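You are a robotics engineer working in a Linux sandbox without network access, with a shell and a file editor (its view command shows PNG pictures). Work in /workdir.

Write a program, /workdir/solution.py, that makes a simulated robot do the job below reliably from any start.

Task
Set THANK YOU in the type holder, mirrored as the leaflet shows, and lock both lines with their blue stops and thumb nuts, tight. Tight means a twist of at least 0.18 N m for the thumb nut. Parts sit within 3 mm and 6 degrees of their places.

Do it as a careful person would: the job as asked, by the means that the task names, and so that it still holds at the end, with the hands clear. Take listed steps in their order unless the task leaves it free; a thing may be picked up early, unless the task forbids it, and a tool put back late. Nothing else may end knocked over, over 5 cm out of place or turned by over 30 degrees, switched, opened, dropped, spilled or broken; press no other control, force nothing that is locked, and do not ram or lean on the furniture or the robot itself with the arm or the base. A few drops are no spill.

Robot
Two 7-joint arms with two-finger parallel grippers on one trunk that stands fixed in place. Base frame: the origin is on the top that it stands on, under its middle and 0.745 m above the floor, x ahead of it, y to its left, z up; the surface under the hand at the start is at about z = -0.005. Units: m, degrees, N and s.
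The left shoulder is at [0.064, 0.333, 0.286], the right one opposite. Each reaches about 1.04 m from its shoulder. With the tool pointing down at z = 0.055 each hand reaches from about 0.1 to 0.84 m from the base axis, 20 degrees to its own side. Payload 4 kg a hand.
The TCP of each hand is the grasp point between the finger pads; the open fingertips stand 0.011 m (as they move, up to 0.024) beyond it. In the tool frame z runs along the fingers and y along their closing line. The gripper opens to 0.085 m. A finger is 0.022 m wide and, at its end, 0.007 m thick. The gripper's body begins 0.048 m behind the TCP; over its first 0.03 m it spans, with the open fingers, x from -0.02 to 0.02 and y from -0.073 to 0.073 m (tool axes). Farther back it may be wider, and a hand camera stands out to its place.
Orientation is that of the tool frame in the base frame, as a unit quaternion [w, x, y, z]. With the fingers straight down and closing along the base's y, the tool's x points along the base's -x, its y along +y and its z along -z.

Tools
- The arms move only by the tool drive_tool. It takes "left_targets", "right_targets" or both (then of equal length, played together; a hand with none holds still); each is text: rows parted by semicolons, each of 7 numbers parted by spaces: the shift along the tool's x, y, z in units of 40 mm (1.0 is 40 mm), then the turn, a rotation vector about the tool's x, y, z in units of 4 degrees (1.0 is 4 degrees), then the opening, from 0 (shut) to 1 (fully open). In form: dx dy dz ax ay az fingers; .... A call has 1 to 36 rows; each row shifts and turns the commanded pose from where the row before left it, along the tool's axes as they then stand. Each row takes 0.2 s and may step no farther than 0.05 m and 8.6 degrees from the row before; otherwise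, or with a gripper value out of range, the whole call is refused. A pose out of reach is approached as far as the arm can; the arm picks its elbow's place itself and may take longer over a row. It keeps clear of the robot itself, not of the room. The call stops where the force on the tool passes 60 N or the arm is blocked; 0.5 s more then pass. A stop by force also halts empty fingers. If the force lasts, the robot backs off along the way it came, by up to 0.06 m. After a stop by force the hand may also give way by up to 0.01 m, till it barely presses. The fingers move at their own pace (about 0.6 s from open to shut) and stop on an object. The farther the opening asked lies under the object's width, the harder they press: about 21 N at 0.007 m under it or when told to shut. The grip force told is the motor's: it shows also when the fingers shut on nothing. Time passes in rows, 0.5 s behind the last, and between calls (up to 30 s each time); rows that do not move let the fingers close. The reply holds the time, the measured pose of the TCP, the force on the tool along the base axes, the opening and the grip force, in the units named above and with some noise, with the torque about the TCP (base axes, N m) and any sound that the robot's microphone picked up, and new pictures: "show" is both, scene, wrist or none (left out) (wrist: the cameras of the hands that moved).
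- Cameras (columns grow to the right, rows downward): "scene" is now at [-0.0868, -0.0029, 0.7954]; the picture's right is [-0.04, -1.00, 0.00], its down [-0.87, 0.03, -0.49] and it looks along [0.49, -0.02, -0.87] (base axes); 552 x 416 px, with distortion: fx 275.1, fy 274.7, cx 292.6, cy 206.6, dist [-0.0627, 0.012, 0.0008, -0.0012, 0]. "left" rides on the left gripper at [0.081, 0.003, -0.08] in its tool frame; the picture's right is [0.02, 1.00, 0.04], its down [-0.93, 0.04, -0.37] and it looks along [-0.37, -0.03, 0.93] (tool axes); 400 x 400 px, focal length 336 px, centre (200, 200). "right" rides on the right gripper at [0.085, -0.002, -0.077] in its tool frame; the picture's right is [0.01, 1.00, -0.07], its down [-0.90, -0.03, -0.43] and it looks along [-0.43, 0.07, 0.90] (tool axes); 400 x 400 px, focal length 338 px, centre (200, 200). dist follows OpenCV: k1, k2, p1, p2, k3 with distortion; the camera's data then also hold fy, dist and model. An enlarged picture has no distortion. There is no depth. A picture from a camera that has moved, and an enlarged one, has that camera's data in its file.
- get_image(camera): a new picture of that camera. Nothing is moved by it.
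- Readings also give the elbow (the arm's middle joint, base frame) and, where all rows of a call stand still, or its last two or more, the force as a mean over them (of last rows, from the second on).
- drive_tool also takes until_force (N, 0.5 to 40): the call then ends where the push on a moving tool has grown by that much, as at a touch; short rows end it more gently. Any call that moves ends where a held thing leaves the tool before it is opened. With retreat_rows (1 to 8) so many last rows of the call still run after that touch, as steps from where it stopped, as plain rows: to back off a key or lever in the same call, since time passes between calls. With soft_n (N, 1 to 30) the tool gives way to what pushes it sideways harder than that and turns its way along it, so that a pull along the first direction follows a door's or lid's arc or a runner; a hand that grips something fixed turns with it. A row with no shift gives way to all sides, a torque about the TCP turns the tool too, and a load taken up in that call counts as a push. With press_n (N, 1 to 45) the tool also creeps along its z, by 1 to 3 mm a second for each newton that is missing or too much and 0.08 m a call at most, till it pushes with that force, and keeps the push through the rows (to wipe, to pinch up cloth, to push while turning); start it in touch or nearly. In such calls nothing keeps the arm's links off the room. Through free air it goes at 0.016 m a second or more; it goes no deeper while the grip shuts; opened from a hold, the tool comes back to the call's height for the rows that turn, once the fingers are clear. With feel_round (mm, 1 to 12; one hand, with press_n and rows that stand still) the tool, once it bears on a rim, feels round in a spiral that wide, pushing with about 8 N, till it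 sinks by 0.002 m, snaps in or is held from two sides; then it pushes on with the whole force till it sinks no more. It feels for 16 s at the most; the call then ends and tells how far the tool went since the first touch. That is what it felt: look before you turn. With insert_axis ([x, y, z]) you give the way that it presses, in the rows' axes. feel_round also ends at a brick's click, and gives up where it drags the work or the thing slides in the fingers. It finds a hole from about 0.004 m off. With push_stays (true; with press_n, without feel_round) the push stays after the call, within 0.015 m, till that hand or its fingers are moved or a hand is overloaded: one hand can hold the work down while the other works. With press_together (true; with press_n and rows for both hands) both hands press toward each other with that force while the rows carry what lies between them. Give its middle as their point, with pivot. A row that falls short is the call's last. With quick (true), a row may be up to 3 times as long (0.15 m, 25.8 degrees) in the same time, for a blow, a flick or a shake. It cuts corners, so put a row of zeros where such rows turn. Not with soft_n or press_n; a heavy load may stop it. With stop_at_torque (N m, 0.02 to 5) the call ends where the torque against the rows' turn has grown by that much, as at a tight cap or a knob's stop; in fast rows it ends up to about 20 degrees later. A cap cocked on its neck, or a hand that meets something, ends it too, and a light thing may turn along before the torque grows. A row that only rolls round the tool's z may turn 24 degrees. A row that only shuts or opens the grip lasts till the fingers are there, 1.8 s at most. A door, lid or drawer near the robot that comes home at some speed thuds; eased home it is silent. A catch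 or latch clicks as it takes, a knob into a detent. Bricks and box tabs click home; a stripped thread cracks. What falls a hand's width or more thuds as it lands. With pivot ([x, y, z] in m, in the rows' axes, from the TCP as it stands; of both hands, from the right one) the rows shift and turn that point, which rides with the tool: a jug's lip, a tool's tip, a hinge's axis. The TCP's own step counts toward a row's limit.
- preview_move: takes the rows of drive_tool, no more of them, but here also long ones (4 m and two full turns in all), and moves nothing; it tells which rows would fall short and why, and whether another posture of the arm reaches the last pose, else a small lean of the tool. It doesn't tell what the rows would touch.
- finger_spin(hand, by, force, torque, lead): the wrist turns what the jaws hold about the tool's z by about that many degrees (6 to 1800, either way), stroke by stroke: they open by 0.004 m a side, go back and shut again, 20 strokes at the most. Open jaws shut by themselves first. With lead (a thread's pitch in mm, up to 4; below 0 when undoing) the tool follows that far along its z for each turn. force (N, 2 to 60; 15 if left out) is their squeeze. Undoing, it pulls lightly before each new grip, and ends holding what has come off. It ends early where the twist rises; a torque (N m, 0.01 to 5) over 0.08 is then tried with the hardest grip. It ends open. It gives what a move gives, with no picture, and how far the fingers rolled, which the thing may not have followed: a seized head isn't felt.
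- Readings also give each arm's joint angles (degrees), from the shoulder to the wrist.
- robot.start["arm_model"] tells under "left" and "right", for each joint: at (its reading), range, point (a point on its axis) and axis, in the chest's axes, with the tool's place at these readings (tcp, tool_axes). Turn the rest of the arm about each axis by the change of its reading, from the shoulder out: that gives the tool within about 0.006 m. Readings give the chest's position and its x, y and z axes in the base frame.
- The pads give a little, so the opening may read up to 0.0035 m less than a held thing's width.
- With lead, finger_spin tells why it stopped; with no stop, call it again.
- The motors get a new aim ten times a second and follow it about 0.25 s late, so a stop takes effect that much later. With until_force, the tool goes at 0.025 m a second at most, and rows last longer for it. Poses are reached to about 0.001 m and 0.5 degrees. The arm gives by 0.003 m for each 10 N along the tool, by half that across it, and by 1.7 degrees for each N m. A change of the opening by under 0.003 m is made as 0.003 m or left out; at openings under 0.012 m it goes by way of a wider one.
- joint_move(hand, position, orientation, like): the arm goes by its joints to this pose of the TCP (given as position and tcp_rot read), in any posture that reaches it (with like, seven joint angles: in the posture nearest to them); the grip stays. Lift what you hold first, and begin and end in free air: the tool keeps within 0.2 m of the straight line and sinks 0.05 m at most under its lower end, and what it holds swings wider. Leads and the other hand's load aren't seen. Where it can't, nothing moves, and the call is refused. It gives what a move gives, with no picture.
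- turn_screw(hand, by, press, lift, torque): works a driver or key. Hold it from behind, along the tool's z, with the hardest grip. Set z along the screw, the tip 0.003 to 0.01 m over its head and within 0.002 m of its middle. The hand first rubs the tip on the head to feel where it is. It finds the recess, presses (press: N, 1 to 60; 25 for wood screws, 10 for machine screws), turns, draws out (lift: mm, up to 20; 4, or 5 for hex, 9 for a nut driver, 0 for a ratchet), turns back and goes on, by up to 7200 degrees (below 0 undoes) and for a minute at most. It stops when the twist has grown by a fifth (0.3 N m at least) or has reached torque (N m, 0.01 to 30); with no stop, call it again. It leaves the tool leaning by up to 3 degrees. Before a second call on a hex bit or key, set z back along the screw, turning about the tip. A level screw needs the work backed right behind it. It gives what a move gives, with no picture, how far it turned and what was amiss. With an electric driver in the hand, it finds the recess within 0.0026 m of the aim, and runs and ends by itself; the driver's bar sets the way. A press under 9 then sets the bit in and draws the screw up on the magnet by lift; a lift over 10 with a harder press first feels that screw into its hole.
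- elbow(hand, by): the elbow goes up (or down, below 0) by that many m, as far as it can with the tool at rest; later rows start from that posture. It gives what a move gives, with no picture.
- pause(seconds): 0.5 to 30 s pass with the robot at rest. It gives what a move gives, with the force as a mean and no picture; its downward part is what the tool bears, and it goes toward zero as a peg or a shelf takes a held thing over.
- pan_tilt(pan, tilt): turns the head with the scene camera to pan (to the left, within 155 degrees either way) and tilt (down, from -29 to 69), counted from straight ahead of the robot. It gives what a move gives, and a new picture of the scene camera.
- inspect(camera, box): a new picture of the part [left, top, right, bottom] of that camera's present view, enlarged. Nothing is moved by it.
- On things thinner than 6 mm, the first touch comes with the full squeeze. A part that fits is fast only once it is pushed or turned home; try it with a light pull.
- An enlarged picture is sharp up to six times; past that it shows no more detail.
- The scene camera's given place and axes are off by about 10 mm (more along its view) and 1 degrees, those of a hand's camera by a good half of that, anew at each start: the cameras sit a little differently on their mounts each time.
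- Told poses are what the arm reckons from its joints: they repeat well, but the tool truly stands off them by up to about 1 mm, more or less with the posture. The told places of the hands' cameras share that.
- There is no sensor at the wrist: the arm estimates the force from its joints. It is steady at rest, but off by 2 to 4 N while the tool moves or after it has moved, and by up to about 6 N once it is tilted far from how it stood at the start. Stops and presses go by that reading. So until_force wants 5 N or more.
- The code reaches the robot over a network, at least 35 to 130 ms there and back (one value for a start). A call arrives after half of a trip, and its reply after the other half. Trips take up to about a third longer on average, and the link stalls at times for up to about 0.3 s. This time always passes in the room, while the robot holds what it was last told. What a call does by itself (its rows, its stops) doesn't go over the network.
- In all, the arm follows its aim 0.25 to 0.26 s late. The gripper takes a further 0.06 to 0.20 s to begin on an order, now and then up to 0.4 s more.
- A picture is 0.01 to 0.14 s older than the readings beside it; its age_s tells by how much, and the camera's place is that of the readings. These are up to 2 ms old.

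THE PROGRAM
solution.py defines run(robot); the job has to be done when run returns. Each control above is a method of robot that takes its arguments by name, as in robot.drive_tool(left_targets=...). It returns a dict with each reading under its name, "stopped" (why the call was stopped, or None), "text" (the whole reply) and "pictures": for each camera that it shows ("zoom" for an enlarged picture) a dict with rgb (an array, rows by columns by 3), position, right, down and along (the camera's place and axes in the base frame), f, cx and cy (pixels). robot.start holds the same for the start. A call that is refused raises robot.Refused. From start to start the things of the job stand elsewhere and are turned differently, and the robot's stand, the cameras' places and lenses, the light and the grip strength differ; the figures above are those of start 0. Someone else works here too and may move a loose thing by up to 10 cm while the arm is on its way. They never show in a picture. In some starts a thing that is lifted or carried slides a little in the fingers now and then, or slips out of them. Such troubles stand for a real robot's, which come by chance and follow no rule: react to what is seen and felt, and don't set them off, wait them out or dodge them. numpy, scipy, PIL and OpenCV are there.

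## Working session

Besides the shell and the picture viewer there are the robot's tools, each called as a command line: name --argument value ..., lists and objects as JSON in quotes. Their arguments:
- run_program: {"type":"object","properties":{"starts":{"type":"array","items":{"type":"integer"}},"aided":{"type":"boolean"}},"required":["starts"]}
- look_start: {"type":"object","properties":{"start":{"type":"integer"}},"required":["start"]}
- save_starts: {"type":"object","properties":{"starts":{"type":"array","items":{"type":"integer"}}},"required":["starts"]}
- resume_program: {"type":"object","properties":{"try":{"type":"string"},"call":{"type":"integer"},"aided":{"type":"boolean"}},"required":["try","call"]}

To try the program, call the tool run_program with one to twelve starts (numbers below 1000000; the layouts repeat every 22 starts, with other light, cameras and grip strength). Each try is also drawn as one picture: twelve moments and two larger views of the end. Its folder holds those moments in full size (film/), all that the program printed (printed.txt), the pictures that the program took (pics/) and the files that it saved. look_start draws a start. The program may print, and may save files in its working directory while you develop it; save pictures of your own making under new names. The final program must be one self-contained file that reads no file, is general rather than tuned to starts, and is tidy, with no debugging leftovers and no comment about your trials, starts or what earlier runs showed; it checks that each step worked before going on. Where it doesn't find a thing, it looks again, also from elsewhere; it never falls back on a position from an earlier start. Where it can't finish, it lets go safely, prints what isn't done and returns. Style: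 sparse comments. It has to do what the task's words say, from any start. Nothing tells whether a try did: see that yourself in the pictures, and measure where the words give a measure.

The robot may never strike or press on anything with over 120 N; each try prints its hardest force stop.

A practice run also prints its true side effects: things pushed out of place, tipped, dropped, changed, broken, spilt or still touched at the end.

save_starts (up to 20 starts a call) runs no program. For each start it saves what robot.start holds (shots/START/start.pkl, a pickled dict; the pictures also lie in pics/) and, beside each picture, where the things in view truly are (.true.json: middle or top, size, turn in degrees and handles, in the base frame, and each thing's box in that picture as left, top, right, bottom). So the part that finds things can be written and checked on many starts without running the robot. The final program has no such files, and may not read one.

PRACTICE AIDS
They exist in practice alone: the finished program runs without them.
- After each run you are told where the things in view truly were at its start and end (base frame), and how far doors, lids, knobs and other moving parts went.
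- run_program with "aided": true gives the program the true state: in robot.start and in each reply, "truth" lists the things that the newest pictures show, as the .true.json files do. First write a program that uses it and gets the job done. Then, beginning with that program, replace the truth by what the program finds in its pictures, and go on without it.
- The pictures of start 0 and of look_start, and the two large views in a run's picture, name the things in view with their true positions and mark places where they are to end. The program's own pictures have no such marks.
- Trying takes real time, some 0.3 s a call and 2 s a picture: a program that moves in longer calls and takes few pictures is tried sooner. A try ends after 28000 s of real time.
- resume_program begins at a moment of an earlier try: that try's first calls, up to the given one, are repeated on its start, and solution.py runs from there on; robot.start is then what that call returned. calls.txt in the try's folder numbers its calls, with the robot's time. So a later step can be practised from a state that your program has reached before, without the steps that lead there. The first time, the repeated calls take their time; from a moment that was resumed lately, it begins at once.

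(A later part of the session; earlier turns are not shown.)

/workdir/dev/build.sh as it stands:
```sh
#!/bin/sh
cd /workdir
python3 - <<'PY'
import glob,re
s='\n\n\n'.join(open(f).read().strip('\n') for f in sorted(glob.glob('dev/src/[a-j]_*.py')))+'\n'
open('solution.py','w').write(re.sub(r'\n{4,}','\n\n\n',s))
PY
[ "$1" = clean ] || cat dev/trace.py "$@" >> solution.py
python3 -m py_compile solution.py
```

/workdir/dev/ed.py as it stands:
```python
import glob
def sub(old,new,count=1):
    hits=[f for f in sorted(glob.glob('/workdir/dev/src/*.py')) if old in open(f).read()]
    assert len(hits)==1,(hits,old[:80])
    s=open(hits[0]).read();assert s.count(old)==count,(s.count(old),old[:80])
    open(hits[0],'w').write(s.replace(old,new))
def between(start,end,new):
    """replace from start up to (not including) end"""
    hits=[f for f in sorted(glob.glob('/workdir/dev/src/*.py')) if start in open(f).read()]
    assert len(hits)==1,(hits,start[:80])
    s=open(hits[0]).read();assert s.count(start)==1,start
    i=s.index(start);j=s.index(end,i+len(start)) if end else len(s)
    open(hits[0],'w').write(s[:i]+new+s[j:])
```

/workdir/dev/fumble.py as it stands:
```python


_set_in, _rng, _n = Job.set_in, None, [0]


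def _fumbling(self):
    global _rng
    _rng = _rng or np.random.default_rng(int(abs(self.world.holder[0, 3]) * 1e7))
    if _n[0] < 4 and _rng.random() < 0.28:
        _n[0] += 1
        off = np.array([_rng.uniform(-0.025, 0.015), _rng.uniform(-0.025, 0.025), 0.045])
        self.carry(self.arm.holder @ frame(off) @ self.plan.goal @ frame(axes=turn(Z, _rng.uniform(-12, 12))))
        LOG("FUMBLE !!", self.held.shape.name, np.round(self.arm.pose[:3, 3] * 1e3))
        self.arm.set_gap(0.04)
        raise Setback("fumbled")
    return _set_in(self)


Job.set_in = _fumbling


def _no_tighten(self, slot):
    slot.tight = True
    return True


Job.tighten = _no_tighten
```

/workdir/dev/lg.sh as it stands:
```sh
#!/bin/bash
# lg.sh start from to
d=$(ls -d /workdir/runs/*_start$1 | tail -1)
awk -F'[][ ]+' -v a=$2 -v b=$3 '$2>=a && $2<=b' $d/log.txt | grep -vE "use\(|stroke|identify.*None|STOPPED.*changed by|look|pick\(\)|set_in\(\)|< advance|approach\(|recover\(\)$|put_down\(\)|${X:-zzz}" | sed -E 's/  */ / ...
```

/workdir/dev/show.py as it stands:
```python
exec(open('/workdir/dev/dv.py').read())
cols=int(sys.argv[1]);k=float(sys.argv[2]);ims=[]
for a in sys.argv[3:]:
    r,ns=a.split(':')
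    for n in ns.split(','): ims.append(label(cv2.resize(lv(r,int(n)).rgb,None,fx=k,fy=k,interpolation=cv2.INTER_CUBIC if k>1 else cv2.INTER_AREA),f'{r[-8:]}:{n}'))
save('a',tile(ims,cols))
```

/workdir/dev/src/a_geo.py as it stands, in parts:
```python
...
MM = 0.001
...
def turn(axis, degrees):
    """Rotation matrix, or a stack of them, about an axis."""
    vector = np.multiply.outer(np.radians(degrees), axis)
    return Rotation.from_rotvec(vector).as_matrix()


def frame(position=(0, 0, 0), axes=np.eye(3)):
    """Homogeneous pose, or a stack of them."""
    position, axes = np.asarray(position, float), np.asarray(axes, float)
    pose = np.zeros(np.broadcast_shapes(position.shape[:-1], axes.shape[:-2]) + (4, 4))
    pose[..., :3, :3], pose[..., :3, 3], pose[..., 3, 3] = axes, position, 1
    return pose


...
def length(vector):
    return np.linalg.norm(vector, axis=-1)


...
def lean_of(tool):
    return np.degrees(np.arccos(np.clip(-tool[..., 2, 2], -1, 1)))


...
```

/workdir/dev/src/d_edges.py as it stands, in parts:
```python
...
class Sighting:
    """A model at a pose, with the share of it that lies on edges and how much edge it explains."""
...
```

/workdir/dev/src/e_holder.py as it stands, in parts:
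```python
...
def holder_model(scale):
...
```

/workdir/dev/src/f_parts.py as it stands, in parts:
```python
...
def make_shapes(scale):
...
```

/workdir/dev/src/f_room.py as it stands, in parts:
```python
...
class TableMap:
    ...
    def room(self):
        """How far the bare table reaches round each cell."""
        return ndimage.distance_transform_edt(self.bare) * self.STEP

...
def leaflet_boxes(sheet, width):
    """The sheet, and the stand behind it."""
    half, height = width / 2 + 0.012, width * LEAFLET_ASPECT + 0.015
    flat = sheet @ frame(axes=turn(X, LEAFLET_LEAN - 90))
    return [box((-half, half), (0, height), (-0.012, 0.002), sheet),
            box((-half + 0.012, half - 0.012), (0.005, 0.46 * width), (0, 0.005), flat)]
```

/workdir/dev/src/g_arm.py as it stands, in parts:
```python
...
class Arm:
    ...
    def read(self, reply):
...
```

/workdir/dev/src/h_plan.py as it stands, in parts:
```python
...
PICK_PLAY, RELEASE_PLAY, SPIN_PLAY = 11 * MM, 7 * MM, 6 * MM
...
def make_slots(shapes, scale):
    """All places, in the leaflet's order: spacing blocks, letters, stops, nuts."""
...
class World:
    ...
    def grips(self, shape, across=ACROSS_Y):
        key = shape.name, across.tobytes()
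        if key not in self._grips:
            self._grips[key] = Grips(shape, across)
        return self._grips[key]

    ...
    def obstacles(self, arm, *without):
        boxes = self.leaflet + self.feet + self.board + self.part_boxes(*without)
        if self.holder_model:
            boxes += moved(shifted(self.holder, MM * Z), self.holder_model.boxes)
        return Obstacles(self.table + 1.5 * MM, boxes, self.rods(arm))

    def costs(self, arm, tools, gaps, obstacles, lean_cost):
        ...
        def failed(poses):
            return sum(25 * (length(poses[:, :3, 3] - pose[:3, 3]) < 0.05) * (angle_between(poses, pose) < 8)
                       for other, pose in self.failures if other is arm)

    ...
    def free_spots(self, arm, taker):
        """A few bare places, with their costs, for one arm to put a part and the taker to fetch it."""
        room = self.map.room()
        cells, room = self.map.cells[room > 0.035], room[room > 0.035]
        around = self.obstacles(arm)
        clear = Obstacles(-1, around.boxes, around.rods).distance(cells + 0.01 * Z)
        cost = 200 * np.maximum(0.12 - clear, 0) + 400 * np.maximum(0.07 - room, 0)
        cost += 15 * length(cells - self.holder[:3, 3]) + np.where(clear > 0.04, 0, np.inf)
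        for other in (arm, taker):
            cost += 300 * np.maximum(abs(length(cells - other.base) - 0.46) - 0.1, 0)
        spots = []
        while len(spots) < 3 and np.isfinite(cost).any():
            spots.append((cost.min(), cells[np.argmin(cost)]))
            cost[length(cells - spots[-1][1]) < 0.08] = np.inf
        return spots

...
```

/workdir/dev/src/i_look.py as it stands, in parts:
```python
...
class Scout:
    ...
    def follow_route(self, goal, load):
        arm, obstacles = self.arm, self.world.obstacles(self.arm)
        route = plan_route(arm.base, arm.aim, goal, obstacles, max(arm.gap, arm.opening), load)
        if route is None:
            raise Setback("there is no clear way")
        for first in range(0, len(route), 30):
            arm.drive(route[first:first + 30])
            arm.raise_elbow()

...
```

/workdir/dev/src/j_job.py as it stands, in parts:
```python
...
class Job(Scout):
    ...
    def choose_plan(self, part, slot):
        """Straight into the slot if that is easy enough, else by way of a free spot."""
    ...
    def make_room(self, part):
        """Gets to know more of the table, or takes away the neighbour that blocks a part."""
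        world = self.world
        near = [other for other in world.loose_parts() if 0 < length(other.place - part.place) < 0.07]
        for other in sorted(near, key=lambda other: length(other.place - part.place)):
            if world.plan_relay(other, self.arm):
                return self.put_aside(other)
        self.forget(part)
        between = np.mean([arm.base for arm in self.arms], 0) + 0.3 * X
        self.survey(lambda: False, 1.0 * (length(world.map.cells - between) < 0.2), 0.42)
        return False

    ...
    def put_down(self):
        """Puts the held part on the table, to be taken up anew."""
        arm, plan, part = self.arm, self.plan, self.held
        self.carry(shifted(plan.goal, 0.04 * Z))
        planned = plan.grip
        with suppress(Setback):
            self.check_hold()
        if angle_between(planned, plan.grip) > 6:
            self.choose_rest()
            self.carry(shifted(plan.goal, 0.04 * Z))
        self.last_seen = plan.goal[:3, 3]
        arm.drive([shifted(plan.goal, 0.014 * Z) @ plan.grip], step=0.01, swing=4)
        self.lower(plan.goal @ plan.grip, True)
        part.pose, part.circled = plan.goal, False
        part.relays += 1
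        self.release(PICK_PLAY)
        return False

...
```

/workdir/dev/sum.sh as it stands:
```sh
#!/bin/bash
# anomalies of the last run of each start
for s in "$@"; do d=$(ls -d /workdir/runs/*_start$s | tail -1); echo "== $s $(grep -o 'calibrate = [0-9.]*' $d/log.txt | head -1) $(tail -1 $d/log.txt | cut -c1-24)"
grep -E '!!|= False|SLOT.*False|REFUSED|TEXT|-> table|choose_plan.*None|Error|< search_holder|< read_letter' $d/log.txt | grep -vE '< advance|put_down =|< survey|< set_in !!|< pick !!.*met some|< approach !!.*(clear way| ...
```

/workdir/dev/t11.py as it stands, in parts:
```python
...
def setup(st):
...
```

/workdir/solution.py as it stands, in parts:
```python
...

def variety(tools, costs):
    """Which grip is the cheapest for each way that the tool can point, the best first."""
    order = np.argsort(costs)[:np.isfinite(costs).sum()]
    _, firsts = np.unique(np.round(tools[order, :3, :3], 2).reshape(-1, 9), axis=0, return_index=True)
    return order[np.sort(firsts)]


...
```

```bash
cd /workdir && ls runs/031_start11 | grep -E 'v04[34]' | tr '\n' ' '; ls runs/031_start2 | grep -E 'v06[012]' | tr '\n' ' '; X="travel|overlook|id.*<[A-Z] " N=14 dev/lg.sh 2 1167 1290; python3 dev/show.py 3 1 11:442,444 2:434,444,610,612
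```

```text
v0430.pkl v0432.pkl v0442.pkl v0444.pkl v0446.pkl v0447.pkl v0448.pkl v0449.pkl v0600.pkl v0610.pkl v0612.pkl v0615.pkl v0617.pkl v0619.pkl v0621.pkl v0623.pkl v0625.pkl v0627.pkl v0628.pkl v0629.pkl [1171] id = <stop [ 301.9 -355.1 14.5] yaw-44.2 tilt0 s0.98 m122> 
[1171] id = <nut [ 317.9 -302.3 25.7] yaw41.9 tilt5 s0.98 m59> 
[1171] id = <stop [ 301.9 -355.1 14.5] yaw-44.2 tilt0 s0.97 m123> 
[1171] id = <stop [ 340.4 -326.4 17.7] yaw134.2 tilt19 s0.95 m50> 
[1177] id = <stop [ 277.3 -332.3 14.5] yaw-44.1 tilt0 s0.62 m109> 
[1177] id = <nut [ 276.9 -323.8 17.1] yaw-44.8 tilt90 s0.78 m67> 
[1177] < search_holder = True 
[1177] < find = <nut [ 276.9 -323.8 17.1] yaw-44.8 tilt90 s0.78 m67> 
[1177] choose_plan(the nut of line 2) = <plan left c319 grip[-17.4 15.4 -0. ] lean90 -> table [ 0.219 -0.156 0.006]> 
[1182] id = <nut [ 278.7 -325.7 24.1] yaw-44.4 tilt90 s0.91 m77> 
[1182] < approach = <nut [ 278.7 -325.7 24.1] yaw-44.4 tilt90 s0.78 m67> 
[1184] reach_in([ 277.7 -324.7 47.3]h-44.4l0.0)  at [ 277.4 -324.7 47.3]h-44.7l0.3 F[-0.7 -0.1 -0.7] open23.1 
[1186] < pick  at [ 277.9 -325. 87.7]h-44.7l0.3 F[-2.2 -0.5 0.3] open12.4 
[1188] check_hold() = view1188 grip [-17.5 15.5 0. ]h45.0l90.0 
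```

View /workdir/dev/a.png

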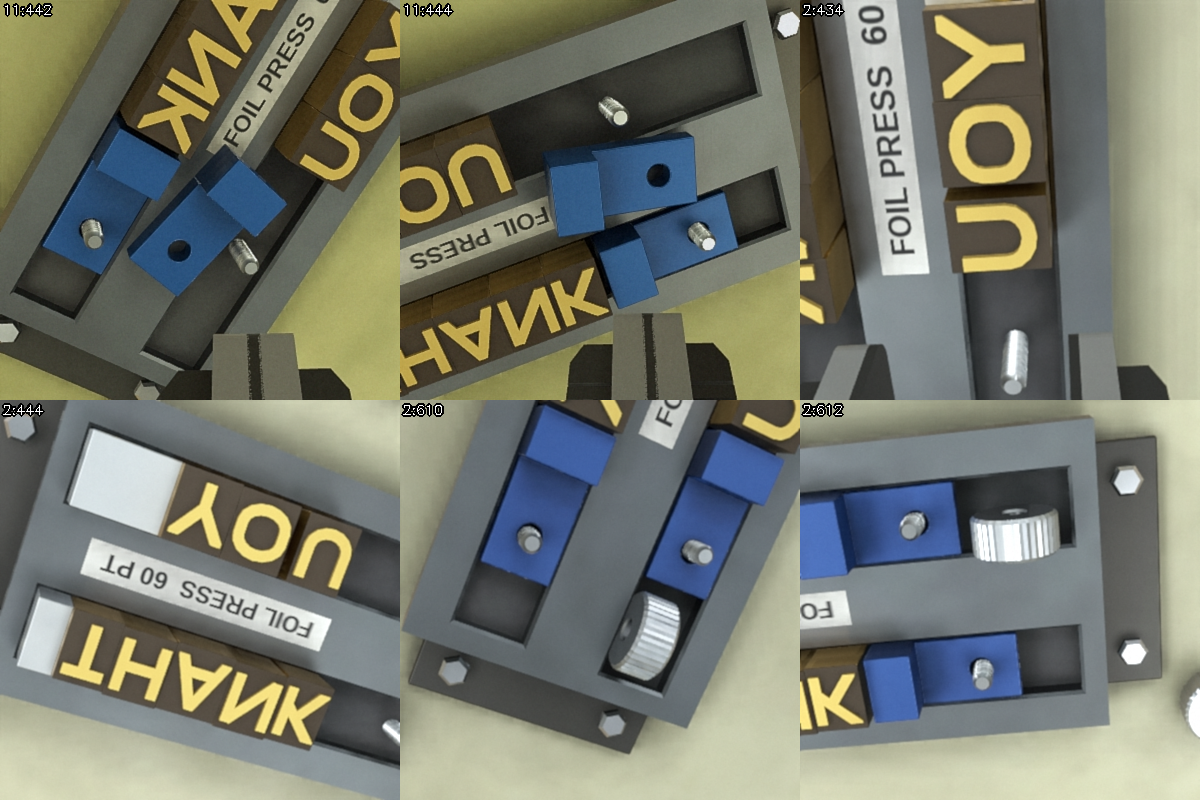

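```bash
cd /workdir && grep -n -A22 '^class Sighting' dev/src/*.py | cut -d- -f3- ; grep -n 'PICK_PLAY' dev/src/*.py; grep -m1 'calibrate =' runs/031_start11/log.txt;  grep 'note_leaflet' runs/031_start11/log.txt | tail -1
```

```text
dev/src/d_edges.py:95:class Sighting:
    """A model at a pose, with the share of it that lies on edges and how much edge it explains."""

    shape: Model
    pose: np.ndarray
    share: float = 1.0
    merit: float = 0.0
    legible: bool = True
    circled: bool = False
    relays: int = 0

    @property
    def place(self):
        return self.pose[:3, 3]


def merit_of(sighting):
    return sighting.merit


class EdgeMap:
    """How clear an edge of each direction is at each pixel, for searching round a point."""

dev/src/h_plan.py:5:PICK_PLAY, RELEASE_PLAY, SPIN_PLAY = 11 * MM, 7 * MM, 6 * MM
dev/src/h_plan.py:20:                     for balls in (finger_balls(gap), hand_balls(gap + PICK_PLAY)))
dev/src/h_plan.py:246:        tools, gaps = part.pose @ twins[:, None] @ grips.tools, [grips.width, grips.width + PICK_PLAY]
dev/src/h_plan.py:309:        plans, obstacles, gaps = [], self.obstacles(arm, part), [width, width + PICK_PLAY]
dev/src/j_job.py:95:            gaps = [plan.width, plan.width + PICK_PLAY]
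dev/src/j_job.py:123:        arm.gap = plan.width + PICK_PLAY
dev/src/j_job.py:256:        self.release(PICK_PLAY)
[  33     74s] < calibrate = 0.9575 fix[-2.6  3.  -5.9] [ 0.12  0.36 -0.72] holder pose[ 290.  -455.4   11.2]h-50.7l0.0 (9.1s)
[  33     74s] note_leaflet([view15, view17, view19], -0.006303, 0.003) = [pose[ 398.2 -345.2   -6.3]h-55.0l60.0, 0.446]  
```

```bash
cd /workdir && cat > dev/e.py <<'EOF'
from ed import *
sub("    circled: bool = False\n","    circled: bool = False\n    cramped: bool = False\n")
sub('''def variety(tools, costs):''','''def pick_gaps(part, width):
    """The openings with which the fingers hold a part and reach round it."""
    return width, width + (LEAST_PLAY if part.cramped else PICK_PLAY)


def variety(tools, costs):''')
sub("PICK_PLAY, RELEASE_PLAY, SPIN_PLAY = 11 * MM, 7 * MM, 6 * MM","PICK_PLAY, RELEASE_PLAY, SPIN_PLAY, LEAST_PLAY = 11 * MM, 7 * MM, 6 * MM, 4 * MM")
sub("@ grips.tools, [grips.width, grips.width + PICK_PLAY]","@ grips.tools, pick_gaps(part, grips.width)")
sub('''            gaps = [plan.width, plan.width + PICK_PLAY]
            around = self.world.obstacles(self.arm, part)
''','''            around, gaps = self.world.obstacles(self.arm, part), pick_gaps(part, plan.width)
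''')
sub("        arm.gap = plan.width + PICK_PLAY\n","        arm.gap = max(pick_gaps(part, plan.width))\n")
sub('''        """Gets to know more of the table, or takes away the neighbour that blocks a part."""
        world = self.world
''','''        """For a part that cannot be gripped: opens less wide, moves a neighbour, or looks for more room."""
        world = self.world
        if not part.cramped:
            part.cramped = True
            return False
''')
sub("part.pose, part.circled = plan.goal, False","part.pose, part.circled, part.cramped = plan.goal, False, False")
sub('''        if route is None:
''','''        if route is None:
            self.world.failures.append((arm, goal))
''')
sub('''        for other in (arm, taker):
''','''        cost += 150 * np.maximum(0.12 - cells[:, 0], 0)
        cost += sum(30 * (length(cells - pose[:3, 3]) < 0.1) for _, pose in self.failures)
        for other in (arm, taker):
''')
sub("(length(poses[:, :3, 3] - pose[:3, 3]) < 0.05)","(length(poses[:, :3, 3] - pose[:3, 3]) < 0.06)")
EOF
python3 dev/e.py && cat > dev/t36.py <<'EOF'
exec(open('/workdir/dev/t11.py').read().split('def sim')[0])
J,w,H=setup(11)
w.scale=.9575;H=w.holder=J.arm.holder=frame([.29,-.4554,.0112],turn(Z,-50.7));w.table=-.0063;w.holder_model=holder_model(w.scale);w.shapes=make_shapes(w.scale);w.slots=make_slots(w.shapes,w.scale)
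w.leaflet=[(p,h+.003) for p,h in leaflet_boxes(frame([.3982,-.3452,-.0063],turn(Z,-55)@turn(X,60)),.446)]
w.parts=[]
for s in w.slots[:11]: s.part=Sighting(s.shape,H@s.pose);w.parts.append(s.part)
slot=w.slots[11];p=Sighting(slot.shape,frame([.2185,-.3753,.0203],turn(Z,-62.7)));w.parts.append(p)
for p.cramped in (False,True):
    pl=J.choose_plan(p,slot);print(pl and (pl.arm.side,pl.cost,pl.slot and str(pl.slot),pl.width,lean_of(p.pose@pl.grip)))
EOF
python3 dev/t36.py; dev/build.sh dev/fumble.py; awk 'length>110' dev/src/*.py
```

```text
None
('right', np.float64(44.53948391048271), 'the stop of line 2', np.float64(0.02058625), np.float64(19.999999999999993))
```

```bash
cd /workdir && dev/build.sh dev/fumble.py && grep -c LEAST_PLAY solution.py && cp -r dev/src dev/src_032
```

```text
2
```

run_program --starts '[0,11,16,7,15,9,13,18]'

```text
start 0: the program ran to its end; ended at 1142 s after 468 calls; force stops 0; side effects: none; picture: runs/032_start0/film.png
truly, at the start (base frame, m): letter t type middle [0.449, 0.152, 0.015], turned 76.0 degrees; letter h type middle [0.363, 0.185, 0.007], turned -166.0 degrees; letter a type middle [0.563, -0.002, 0.007], turned 93.0 degrees; letter n type middle [0.625, 0.111, 0.007], turned 153.0 degrees; letter k type middle [0.51, -0.049, 0.007], turned -154.0 degrees; letter y type middle [0.414, -0.128, 0.007], turned -105.0 degrees; letter o type middle [0.45, 0.231, 0.007], turned -159.0 degrees; letter u type middle [0.526, 0.27, 0.007], turned -104.0 degrees; short spacing block middle [0.131, -0.263, 0.004], turned -91.0 degrees; end stop middle [0.206, -0.115, 0.004], turned -133.0 degrees; long spacing block middle [0.3, -0.238, 0.004], turned -107.0 degrees; end stop middle [0.224,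 0.013, 0.007], turned 120.0 degrees; thumb nut middle [0.289, 0.127, 0.001], turned -111.0 degrees; thumb nut middle [0.423, -0.073, 0.001], turned 105.0 degrees; leaflet middle [0.295, 0.29, 0.121], turned 39.0 degrees; type board middle [0.527, 0.158, -0.001], turned 31.0 degrees
truly, at the end (base frame, m): letter t type middle [0.378, 0.109, 0.019], turned 39.0 degrees; letter h type middle [0.365, 0.099, 0.019], turned 39.0 degrees; letter a type middle [0.352, 0.088, 0.019], turned 39.0 degrees; letter n type middle [0.338, 0.077, 0.019], turned -141.0 degrees; letter k type middle [0.325, 0.066, 0.019], turned 39.0 degrees; letter y type middle [0.395, 0.061, 0.019], turned 39.0 degrees; letter o type middle [0.381, 0.049, 0.019], turned 39.0 degrees; letter u type middle [0.367, 0.038, 0.019], turned 39.0 degrees; short spacing block middle [0.387, 0.118, 0.017], turned -141.0 degrees; end stop middle [0.341, 0.017, 0.016], turned 39.0 degrees; long spacing block middle [0.412, 0.075, 0.016], turned 39.0 degrees; end stop middle [0.299, 0.046, 0.016], turned 40.0 degrees; thumb nut middle [0.29, 0.038, 0.026], turned 108.0 degrees; thumb nut middle [0.333, 0.01, 0.026], turned 86.0 degrees; leaflet middle [0.295, 0.29, 0.121], turned 39.0 degrees; type board middle [0.527, 0.158, -0.001], turned 31.0 degrees
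THANK YOU is set and both lines are locked.

start 11: the program ran to its end; ended at 1643 s after 681 calls; force stops 0; side effects: none; picture: runs/032_start11/film.png
truly, at the start (base frame, m): letter t type middle [0.422, -0.593, 0.012], turned 81.0 degrees; letter h type middle [0.5, -0.541, 0.004], turned 106.0 degrees; letter a type middle [0.386, -0.79, 0.004], turned -1.0 degrees; letter n type middle [0.318, -0.304, 0.004], turned -174.0 degrees; letter k type middle [0.274, -0.706, 0.004], turned 75.0 degrees; letter y type middle [0.218, -0.542, 0.004], turned 5.0 degrees; letter o type middle [0.318, -0.36, 0.004], turned 73.0 degrees; letter u type middle [0.189, -0.611, 0.004], turned 49.0 degrees; short spacing block middle [0.026, -0.264, 0.002], turned 59.0 degrees; end stop middle [0.132, -0.278, 0.002], turned -125.0 degrees; long spacing block middle [0.146, -0.46, 0.002], turned 98.0 degrees; end stop middle [0.052, -0.423, 0.002], turned 165.0 degrees; thumb nut middle [0.27, -0.242, -0.001], turned 82.0 degrees; thumb nut middle [0.127, -0.537, -0.001], turned 53.0 degrees; leaflet middle [0.487, -0.284, 0.134], turned -56.0 degrees
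truly, at the end (base frame, m): letter t type middle [0.298, -0.428, 0.016], turned -51.0 degrees; letter h type middle [0.288, -0.416, 0.016], turned 129.0 degrees; letter a type middle [0.278, -0.402, 0.016], turned -50.0 degrees; letter n type middle [0.266, -0.389, 0.016], turned 130.0 degrees; letter k type middle [0.256, -0.376, 0.016], turned -51.0 degrees; letter y type middle [0.251, -0.444, 0.016], turned -51.0 degrees; letter o type middle [0.24, -0.43, 0.016], turned -51.0 degrees; letter u type middle [0.229, -0.417, 0.016], turned -51.0 degrees; short spacing block middle [0.306, -0.437, 0.014], turned 129.0 degrees; end stop middle [0.235, -0.351, 0.014], turned -51.0 degrees; long spacing block middle [0.265, -0.46, 0.014], turned 129.0 degrees; end stop middle [0.209, -0.391, 0.014], turned -51.0 degrees; thumb nut middle [0.202, -0.384, 0.025], turned -30.0 degrees; thumb nut middle [0.229, -0.343, 0.025], turned 143.0 degrees
THANK YOU is set and both lines are locked.

start 16: the program ran to its end; ended at 1744 s after 659 calls; force stops 0; side effects: none; picture: runs/032_start16/film.png
truly, at the start (base frame, m): letter t type middle [0.327, -0.504, 0.007], turned -140.0 degrees; letter h type middle [0.58, -0.624, 0.007], turned -28.0 degrees; letter a type middle [0.253, -0.462, 0.007], turned -118.0 degrees; letter n type middle [0.325, -0.451, 0.007], turned -68.0 degrees; letter k type middle [0.399, -0.612, 0.007], turned 172.0 degrees; letter y type middle [0.122, -0.233, 0.007], turned -28.0 degrees; letter o type middle [0.54, -0.445, 0.014], turned -93.0 degrees; letter u type middle [0.399, -0.667, 0.007], turned 148.0 degrees; short spacing block middle [0.206, -0.329, 0.005], turned 33.0 degrees; end stop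 middle [0.024, -0.246, 0.005], turned -121.0 degrees; long spacing block middle [0.355, -0.237, 0.005], turned -71.0 degrees; end stop middle [0.17, -0.372, 0.005], turned 156.0 degrees; thumb nut middle [0.205, -0.146, 0.001], turned 47.0 degrees; leaflet middle [0.519, -0.123, 0.12], turned -37.0 degrees; type board middle [0.492, -0.487, 0.0], turned -38.0 degrees
truly, at the end (base frame, m): letter t type middle [0.362, -0.333, 0.018], turned -42.0 degrees; letter h type middle [0.351, -0.323, 0.018], turned -42.0 degrees; letter a type middle [0.339, -0.312, 0.018], turned -42.0 degrees; letter n type middle [0.327, -0.301, 0.018], turned -42.0 degrees; letter k type middle [0.316, -0.291, 0.018], turned -42.0 degrees; letter y type middle [0.32, -0.355, 0.018], turned -42.0 degrees; letter o type middle [0.308, -0.344, 0.018], turned -42.0 degrees; letter u type middle [0.296, -0.333, 0.018], turned -42.0 degrees; end stop middle [0.273, -0.312, 0.016], turned -42.0 degrees; long spacing block middle [0.335, -0.369, 0.016], turned -42.0 degrees; end stop middle [0.293, -0.271, 0.016], turned -41.0 degrees; thumb nut middle [0.266, -0.306, 0.025], turned -41.0 degrees; thumb nut middle [0.285, -0.263, 0.025], turned -161.0 degrees; leaflet middle [0.519, -0.123, 0.12], turned -37.0 degrees
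THANK YOU is set and both lines are locked.

start 7: the program ran to its end; ended at 12862 s after 5210 calls; force stops 0; side effects: none; picture: runs/032_start7/film.png
truly, at the start (base frame, m): letter t type middle [0.422, -0.694, 0.003], turned -68.0 degrees; letter h type middle [0.552, -0.449, 0.003], turned -36.0 degrees; letter a type middle [0.457, -0.57, 0.011], turned 166.0 degrees; letter n type middle [0.558, -0.601, 0.011], turned 158.0 degrees; letter k type middle [0.64, -0.504, 0.003], turned 153.0 degrees; letter y type middle [0.514, -0.397, 0.003], turned 7.0 degrees; letter o type middle [0.205, -0.386, 0.003], turned 149.0 degrees; letter u type middle [0.301, -0.477, 0.003], turned 20.0 degrees; end stop middle [0.351, -0.257, 0.001], turned -40.0 degrees; long spacing block middle [0.208, -0.186, 0.001], turned -79.0 degrees; end stop middle [0.067, -0.191, 0.001], turned 160.0 degrees; thumb nut middle [0.15, -0.328, -0.002], turned -164.0 degrees; type board middle [0.487, -0.554, -0.004], turned -59.0 degrees; leaflet middle [0.555, -0.186, 0.135], turned -53.0 degrees
truly, at the end (base frame, m): letter t type middle [0.422, -0.694, 0.003], turned -68.0 degrees; letter h type middle [0.552, -0.449, 0.003], turned -36.0 degrees; letter a type middle [0.457, -0.57, 0.011], turned 166.0 degrees; letter n type middle [0.558, -0.601, 0.011], turned 158.0 degrees; letter k type middle [0.64, -0.504, 0.003], turned 153.0 degrees; letter y type middle [0.514, -0.397, 0.003], turned 7.0 degrees; letter o type middle [0.205, -0.386, 0.003], turned 149.0 degrees; letter u type middle [0.301, -0.477, 0.003], turned 20.0 degrees; short spacing block middle [0.398, -0.375, 0.013], turned -39.0 degrees; end stop middle [0.351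, -0.257, 0.001], turned -40.0 degrees; long spacing block middle [0.363, -0.402, 0.019], turned -165.0 degrees; end stop middle [0.067, -0.191, 0.001], turned 160.0 degrees; thumb nut middle [0.199, -0.445, -0.002], turned -17.0 degrees; thumb nut middle [0.214, -0.147, -0.002], turned 170.0 degrees
Stopped because no long spacing block was found. Not done: the long spacing block of line 2 is not set; the T of line 1 is not set; the H of line 1 is not set; the A of line 1 is not set; the N of line 1 is not set; the K of line 1 is not set; the Y of line 2 is not set; the O of line 2 is not set; the U of line 2 is not set; the stop of line 1 is not set; the stop of line 2 is not set; the nut of line 1 is not set; the nut of line 2 is not set.

start 15: the program ran to its end; ended at 2570 s after 959 calls; force stops 0; side effects: none; picture: runs/032_start15/film.png
truly, at the start (base frame, m): letter t type middle [0.657, -0.637, 0.008], turned 42.0 degrees; letter h type middle [0.349, -0.727, 0.008], turned -52.0 degrees; letter a type middle [0.618, -0.614, 0.008], turned 97.0 degrees; letter n type middle [0.266, -0.28, 0.008], turned -28.0 degrees; letter y type middle [0.545, -0.595, 0.008], turned -159.0 degrees; letter o type middle [0.397, -0.62, 0.016], turned -141.0 degrees; letter u type middle [0.333, -0.61, 0.008], turned -160.0 degrees; short spacing block middle [0.238, -0.632, 0.006], turned 10.0 degrees; end stop middle [0.175, -0.553, 0.006], turned -133.0 degrees; long spacing block middle [0.34, -0.53, 0.006], turned 20.0 degrees; end stop middle [0.053, -0.167, 0.006], turned 138.0 degrees; thumb nut middle [0.221, -0.352, 0.003], turned -13.0 degrees; leaflet middle [0.537, -0.301, 0.122], turned -42.0 degrees; type board middle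 [0.472, -0.646, 0.001], turned -51.0 degrees
truly, at the end (base frame, m): letter t type middle [0.657, -0.637, 0.008], turned 42.0 degrees; letter h type middle [0.349, -0.727, 0.008], turned -52.0 degrees; letter a type middle [0.618, -0.614, 0.008], turned 97.0 degrees; letter n type middle [0.266, -0.28, 0.008], turned -28.0 degrees; letter k type middle [0.22, -0.472, 0.008], turned 34.0 degrees; letter y type middle [0.545, -0.595, 0.008], turned -159.0 degrees; letter o type middle [0.397, -0.62, 0.016], turned -141.0 degrees; letter u type middle [0.333, -0.61, 0.008], turned -160.0 degrees; short spacing block middle [0.402, -0.469, 0.02], turned 92.0 degrees; end stop middle [0.175, -0.553, 0.006], turned -133.0 degrees; long spacing block middle [0.34, -0.53, 0.006], turned 20.0 degrees; end stop middle [0.053, -0.167, 0.006], turned 138.0 degrees; thumb nut middle [0.221, -0.352, 0.003], turned -13.0 degrees; thumb nut middle [0.185, -0.412, 0.003], turned -69.0 degrees
Stopped because no short spacing block was found. Not done: the short spacing block of line 1 is not set; the long spacing block of line 2 is not set; the T of line 1 is not set; the H of line 1 is not set; the A of line 1 is not set; the N of line 1 is not set; the K of line 1 is not set; the Y of line 2 is not set; the O of line 2 is not set; the U of line 2 is not set; the stop of line 1 is not set; the stop of line 2 is not set; the nut of line 1 is not set; the nut of line 2 is not set.

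start 9: the program ran to its end; ended at 952 s after 475 calls; force stops 0; side effects: none; picture: runs/032_start9/film.png
truly, at the start (base frame, m): letter t type middle [0.454, -0.627, 0.01], turned 3.0 degrees; letter h type middle [0.518, -0.52, 0.018], turned -106.0 degrees; letter a type middle [0.382, -0.599, 0.01], turned 85.0 degrees; letter n type middle [0.706, -0.384, 0.01], turned 37.0 degrees; letter k type middle [0.606, -0.41, 0.01], turned -156.0 degrees; letter y type middle [0.437, -0.311, 0.01], turned -75.0 degrees; letter o type middle [0.623, -0.726, 0.01], turned -75.0 degrees; letter u type middle [0.561, -0.328, 0.01], turned 99.0 degrees; end stop middle [0.207, -0.358, 0.008], turned 33.0 degrees; long spacing block middle [0.269, -0.305, 0.008], turned 6.0 degrees; end stop middle [0.358, -0.491, 0.008], turned -127.0 degrees; thumb nut middle [0.256, -0.379, 0.005], turned -41.0 degrees; thumb nut middle [0.207, -0.282, 0.005], turned -22.0 degrees; leaflet middle [0.537, -0.14, 0.121], turned -37.0 degrees; type board middle [0.567, -0.539, 0.002], turned -29.0 degrees
truly, at the end (base frame, m): letter t type middle [0.468, -0.406, 0.023], turned -40.0 degrees; letter h type middle [0.456, -0.396, 0.023], turned 140.0 degrees; letter a type middle [0.442, -0.384, 0.023], turned -40.0 degrees; letter n type middle [0.428, -0.373, 0.023], turned -39.0 degrees; letter k type middle [0.415, -0.362, 0.023], turned -39.0 degrees; letter y type middle [0.424, -0.432, 0.023], turned -40.0 degrees; letter o type middle [0.41, -0.42, 0.023], turned -40.0 degrees; letter u type middle [0.396, -0.409, 0.023], turned -40.0 degrees; short spacing block middle [0.478, -0.413, 0.02], turned 140.0 degrees; end stop middle [0.37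, -0.388, 0.02], turned -39.0 degrees; long spacing block middle [0.441, -0.446, 0.02], turned -40.0 degrees; end stop middle [0.39, -0.341, 0.02], turned -39.0 degrees; thumb nut middle [0.381, -0.334, 0.031], turned -45.0 degrees; thumb nut middle [0.362, -0.381, 0.031], turned -64.0 degrees; leaflet middle [0.537, -0.14, 0.121], turned -37.0 degrees
THANK YOU is set and both lines are locked.

start 13: the program ran to its end; ended at 3225 s after 1462 calls; force stops 0; side effects: none; picture: runs/032_start13/film.png
truly, at the start (base frame, m): letter t type middle [0.51, -0.749, 0.003], turned -127.0 degrees; letter h type middle [0.458, -0.398, 0.003], turned 118.0 degrees; letter a type middle [0.284, -0.406, 0.003], turned 128.0 degrees; letter n type middle [0.495, -0.6, 0.011], turned 150.0 degrees; letter k type middle [0.345, -0.507, 0.003], turned -60.0 degrees; letter y type middle [0.596, -0.579, 0.003], turned 169.0 degrees; letter o type middle [0.505, -0.465, 0.003], turned 3.0 degrees; letter u type middle [0.38, -0.716, 0.003], turned -152.0 degrees; short spacing block middle [0.323, -0.542, 0.001], turned 136.0 degrees; end stop middle [0.371, -0.164, 0.001], turned 61.0 degrees; long spacing block middle [0.29, -0.251, 0.001], turned -67.0 degrees; thumb nut middle [0.303, -0.482, -0.002], turned -159.0 degrees; type board middle [0.484, -0.591, -0.004], turned -45.0 degrees; leaflet middle [0.594, -0.293, 0.115], turned -45.0 degrees
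truly, at the end (base frame, m): letter h type middle [0.458, -0.398, 0.003], turned 118.0 degrees; letter a type middle [0.284, -0.406, 0.003], turned 128.0 degrees; letter n type middle [0.495, -0.6, 0.011], turned 150.0 degrees; letter k type middle [0.345, -0.507, 0.003], turned -60.0 degrees; letter y type middle [0.596, -0.579, 0.003], turned 169.0 degrees; letter o type middle [0.505, -0.465, 0.003], turned 3.0 degrees; short spacing block middle [0.395, -0.408, 0.013], turned 39.0 degrees; end stop middle [0.371, -0.164, 0.001], turned 61.0 degrees; long spacing block middle [0.29, -0.251, 0.001], turned -67.0 degrees; thumb nut middle [0.389, -0.019, -0.002], turned 54.0 degrees; thumb nut middle [0.303, -0.482, -0.002], turned -159.0 degrees; leaflet middle [0.594, -0.293, 0.115], turned -45.0 degrees
Stopped because the short spacing block of line 1 could not be set. Not done: the short spacing block of line 1 is not set; the long spacing block of line 2 is not set; the T of line 1 is not set; the H of line 1 is not set; the A of line 1 is not set; the N of line 1 is not set; the K of line 1 is not set; the Y of line 2 is not set; the O of line 2 is not set; the U of line 2 is not set; the stop of line 1 is not set; the stop of line 2 is not set; the nut of line 1 is not set; the nut of line 2 is not set.

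start 18: the program ran to its end; ended at 1839 s after 622 calls; force stops 0; side effects: none; picture: runs/032_start18/film.png
truly, at the start (base frame, m): letter t type middle [0.214, -0.415, 0.002], turned 104.0 degrees; letter h type middle [0.428, -0.69, 0.002], turned 13.0 degrees; letter a type middle [0.602, -0.611, 0.002], turned -35.0 degrees; letter n type middle [0.22, -0.349, 0.002], turned -154.0 degrees; letter k type middle [0.283, -0.488, 0.002], turned -145.0 degrees; letter y type middle [0.501, -0.372, 0.002], turned 139.0 degrees; letter o type middle [0.33, -0.649, 0.002], turned -19.0 degrees; letter u type middle [0.446, -0.492, 0.01], turned -79.0 degrees; short spacing block middle [0.309, -0.537, 0.0], turned -177.0 degrees; end stop middle [0.232, -0.492, 0.0], turned 45.0 degrees; long spacing block middle [0.221, -0.183, 0.0], turned -10.0 degrees; end stop middle [0.312, -0.429, 0.0], turned 8.0 degrees; thumb nut middle [0.447, -0.311, -0.003], turned -25.0 degrees; thumb nut middle [0.366, -0.234, -0.003], turned -4.0 degrees; leaflet middle [0.524, -0.132, 0.13], turned -38.0 degrees; type board middle [0.51, -0.52, -0.005], turned -38.0 degrees
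truly, at the end (base frame, m): letter h type middle [0.392, -0.366, 0.013], turned -46.0 degrees; letter a type middle [0.381, -0.354, 0.013], turned -46.0 degrees; letter n type middle [0.369, -0.341, 0.013], turned 134.0 degrees; letter k type middle [0.358, -0.33, 0.013], turned -47.0 degrees; letter y type middle [0.359, -0.395, 0.013], turned -46.0 degrees; letter o type middle [0.347, -0.383, 0.013], turned -46.0 degrees; letter u type middle [0.336, -0.371, 0.013], turned -46.0 degrees; end stop middle [0.314, -0.349, 0.011], turned -45.0 degrees; long spacing block middle [0.373, -0.41, 0.011], turned -46.0 degrees; end stop middle [0.337, -0.308, 0.011], turned -46.0 degrees; thumb nut middle [0.33, -0.301, 0.022], turned 168.0 degrees; thumb nut middle [0.308, -0.342, 0.022], turned 134.0 degrees; leaflet middle [0.524, -0.132, 0.13], turned -38.0 degrees
THANK YOU is set and both lines are locked.
```

```bash
cd /workdir && dev/build.sh clean; N=14 W=120 dev/sum.sh 7 15 13; for s in 7 15 13; do grep -m1 'calibrate =' runs/032_start$s/log.txt | sed 's/fix.*holder//'; n=$(grep FUMBLE runs/032_start$s/log.txt | tail -1 | cut -c2-5); awk -F'[][ ]+' -v a=$n '$2>=a && $2<=a+22' runs/032_start$s/log.txt | grep identify | sed -E 's/  */ /g; s/\([0-9.]*s\)//' | cut -c1-150 | head -5; done
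```

```text
== 7 calibrate = 0.9768 [5210  12862s] cpu 7030.
[ 102] FUMBLE !! long [ 361. -416. 86.]
[ 109] < search_holder = True 
[ 109] choose_plan(the long 2) = <plan right c80 lean160 -> table [ 0.336 -0.587 0.002]> 
[ 114] < approach !! the long is not as it was
[ 122] < search_holder = True 
[ 122] choose_plan(the long 2) = <plan right c81 lean160 -> table [ 0.336 -0.587 0.002]> 
[ 127] < approach !! the long is not as it was
[ 135] < search_holder = True 
[ 135] choose_plan(the long 2) = <plan right c81 lean160 -> table [ 0.336 -0.587 0.002]> 
[ 140] < approach !! the long is not as it was
[ 148] < search_holder = True 
[ 148] choose_plan(the long 2) = <plan right c82 lean160 -> table [ 0.336 -0.587 0.002]> 
[ 153] < approach !! the long is not as it was
[ 173] < search_holder = False 
== 15 calibrate = 0.9082 [ 959   2570s] cpu 1531.
[ 85] FUMBLE !! short [ 401. -495. 88.]
[ 105] < search_holder = False 
[ 108] choose_plan(the short 1) = <plan right c244 lean90 -> table [0.178 0.022 0.002]> 
[ 123] choose_plan(the short 1) = <plan right c158 lean30 -> table [ 0.318 -0.068 0.006]> 
[ 157] < search_holder = True 
[ 167] < search_holder = True 
[ 176] < search_holder = True 
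[ 185] < search_holder = True 
[ 194] < search_holder = True 
[ 215] < search_holder = False 
[ 278] choose_plan(the short 1) = <plan right c46 lean10 -> table [ 0.318 -0.068 0.006]> 
[ 299] < search_holder = False 
[ 373] choose_plan(the short 1) = <plan left c76 lean160 -> table [ 0.248 -0.018 0.006]> 
[ 396] < pick !! the short is not between the fingers
== 13 calibrate = 0.9738 [1462   3225s] cpu 2076.
[ 76] FUMBLE !! short [ 414. -396. 84.]
[ 84] < search_holder = True 
[ 93] < search_holder = True 
[ 102] < search_holder = True 
[ 111] < search_holder = True 
[ 120] < search_holder = True 
[ 141] < search_holder = False 
[ 160] choose_plan(the short 1) = <plan right c62 lean150 -> table [ 0.289 -0.047 0.002]> 
[ 366] choose_plan(the short 1) = <plan right c35 lean10 -> table [ 0.289 -0.047 0.002]> 
[ 389] < search_holder = False 
[ 545] travel !! the right arm fell short
[ 561] choose_plan(the short 1) = None 
[ 561] make_room() = False 
[ 561] choose_plan(the short 1) = None 
[  30     70s] < calibrate = 0.9768  pose[ 387.9 -396.2   10.7]h-38.3l0.0 (8.9s)
[  30     64s] < calibrate = 0.9082  pose[ 394.  -494.    13.9]h-45.3l0.0 (8.8s)
[  29     74s] < calibrate = 0.9738  pose[ 391.3 -436.5   10.1]h-48.4l0.0 (9.2s)awk: fatal: cannot open file `$2>=a && $2<=a+22' for reading: No such file or directory
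awk: fatal: cannot open file `$2>=a && $2<=a+22' for reading: No such file or directory
awk: fatal: cannot open file `$2>=a && $2<=a+22' for reading: No such file or directory
```

```bash
cd /workdir && X="travel|overlook|advance|find|search_h|recover" N=8 W=110 dev/lg.sh 7 103 128; X="travel|overlook|advance|find|search_h|recover|lower|reach" N=22 W=110 dev/lg.sh 15 86 168; X="travel|overlook|advance|find|search_h|recover" N=8 W=110 dev/lg.sh 13 77 94; ls runs/032_start7 | grep -E 'v01[01]' | tr '\n' ' '; echo; ls runs/032_start15 | grep -E 'v01[45]' | tr '\n' ' '; echo;  ls runs/032_start13 | grep -E 'v008' | tr '\n' ' '
```

```text
[ 109] id = <long [ 364. -401.4 19.2] yaw15.7 tilt102 s0.86 m113> 
[ 109] choose_plan(the long of line 2) = <plan right c80 grip[ 0. 14.1 -25.4] lean160 -> table [ 0.336 -0.587 
[ 114] < approach !! the long is not as it was
[ 122] id = <long [ 364.2 -401.8 19.3] yaw15.5 tilt102 s0.95 m133> 
[ 122] choose_plan(the long of line 2) = <plan right c81 grip[ 0. 14.1 -25.4] lean160 -> table [ 0.336 -0.587 
[ 127] < approach !! the long is not as it was
[ 97] id = <nut [ 363.2 -450.6 22.2] yaw-131.6 tilt82 s0.80 m49> 
[ 105] survey(., 0.36)
[ 108] id = <short [ 400.6 -534.1 3.9] yaw131.5 tilt84 s0.95 m56> 
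[ 108] < survey = True 
[ 108] choose_plan(the short of line 1) = <plan right c244 grip[-26. 3. -0.] lean90 -> table [0.178 0.022 0.00
[ 113] id = <short [ 401. -535. 4.2] yaw135.4 tilt82 s0.98 m122> 
[ 113] < approach = <short [ 401. -535. 4.2] yaw135.4 tilt82 s0.95 m56> 
[ 117] < pick  at [ 404.6 -542.5 69.7]h-94.3l29.1 F[-0.8 2.4 -1.9] open17.7 
[ 119] check_hold() = view119 grip [-26.8 3.5 -0.1]h70.2l90.0 
[ 123] < put_down = False 
[ 123] choose_plan(the short of line 1) = <plan right c158 grip[-20.3 0. 20.3] lean30 -> table [ 0.318 -0.068 
[ 128] id = <short [177.1 22.2 1.8] yaw-60.6 tilt90 s0.97 m115> 
[ 128] < approach = <short [177.1 22.2 1.8] yaw-60.6 tilt90 s0.95 m56> 
[ 132] < pick  at [186.1 5.2 62.2]h119.4l60.1 F[-1.5 4.8 -0.2] open19.5 
[ 134] check_hold() = view134 grip [-20.1 0.1 19.9]h-180.0l29.9 
[ 138] < put_down = False 
[ 138] choose_plan(the short of line 1) = <plan right c19 grip[ 0. 0. 25.6] lean0 -> the short of line 1> 
[ 142] id = <short [318.3 -68. 5.9] yaw-40.1 tilt0 s0.84 m100> 
[ 142] < approach = <short [318.3 -68. 5.9] yaw-40.1 tilt0 s0.95 m56> 
[ 146] < pick  at [319.1 -67.7 72.2]h140.1l0.2 F[ 0.2 0.7 -3.4] open19.5 
[ 149] STOPPED drive_tool the held thing left the tool
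[ 149] < set_in !! the held thing left the tool
[ 84] id = <short [ 395.4 -408.7 12.6] yaw38.0 tilt0 s0.93 m103> 
[ 84] choose_plan(the short of line 1) = <plan right c18 grip[ 0. 0. 25.6] lean0 -> the short of line 1> 
[ 88] < approach !! the short is not as it was
[ 93] id = <short [ 394.8 -408.1 12.6] yaw38.5 tilt0 s0.98 m103> 
[ 93] choose_plan(the short of line 1) = <plan right c18 grip[ 0. 0. 25.6] lean0 -> the short of line 1> 
v0107.pkl v0109.pkl v0112.pkl v0114.pkl 
v0140.pkl v0142.pkl v0155.pkl v0157.pkl 
v0081.pkl v0084.pkl v0086.pkl v0088.pkl 
```

```bash
cd /workdir && X="travel|overlook|advance|find|search_h|recover|lower|reach" N=8 W=110 dev/lg.sh 15 150 168; ls runs/032_start15 | grep -E 'v016' | tr '\n' ' '; python3 dev/show.py 4 0.75 7:107,109,112,114 15:155,157,160,162 13:81,84,86,88
```

```text
[ 157] id = <short [ 402. -469.2 18.9] yaw92.2 tilt17 s0.86 m107> 
[ 157] choose_plan(the short of line 1) = <plan right c39 grip[-3.2 0. 27.2] lean10 -> the short of line 1> 
[ 162] < approach !! the short is not as it was
[ 167] id = <short [ 402. -469.2 19. ] yaw92.0 tilt18 s0.78 m106> 
[ 167] choose_plan(the short of line 1) = <plan right c39 grip[-3.2 0. 27.2] lean10 -> the short of line 1> 
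v0160.pkl v0162.pkl v0165.pkl v0167.pkl v0169.pkl 
```

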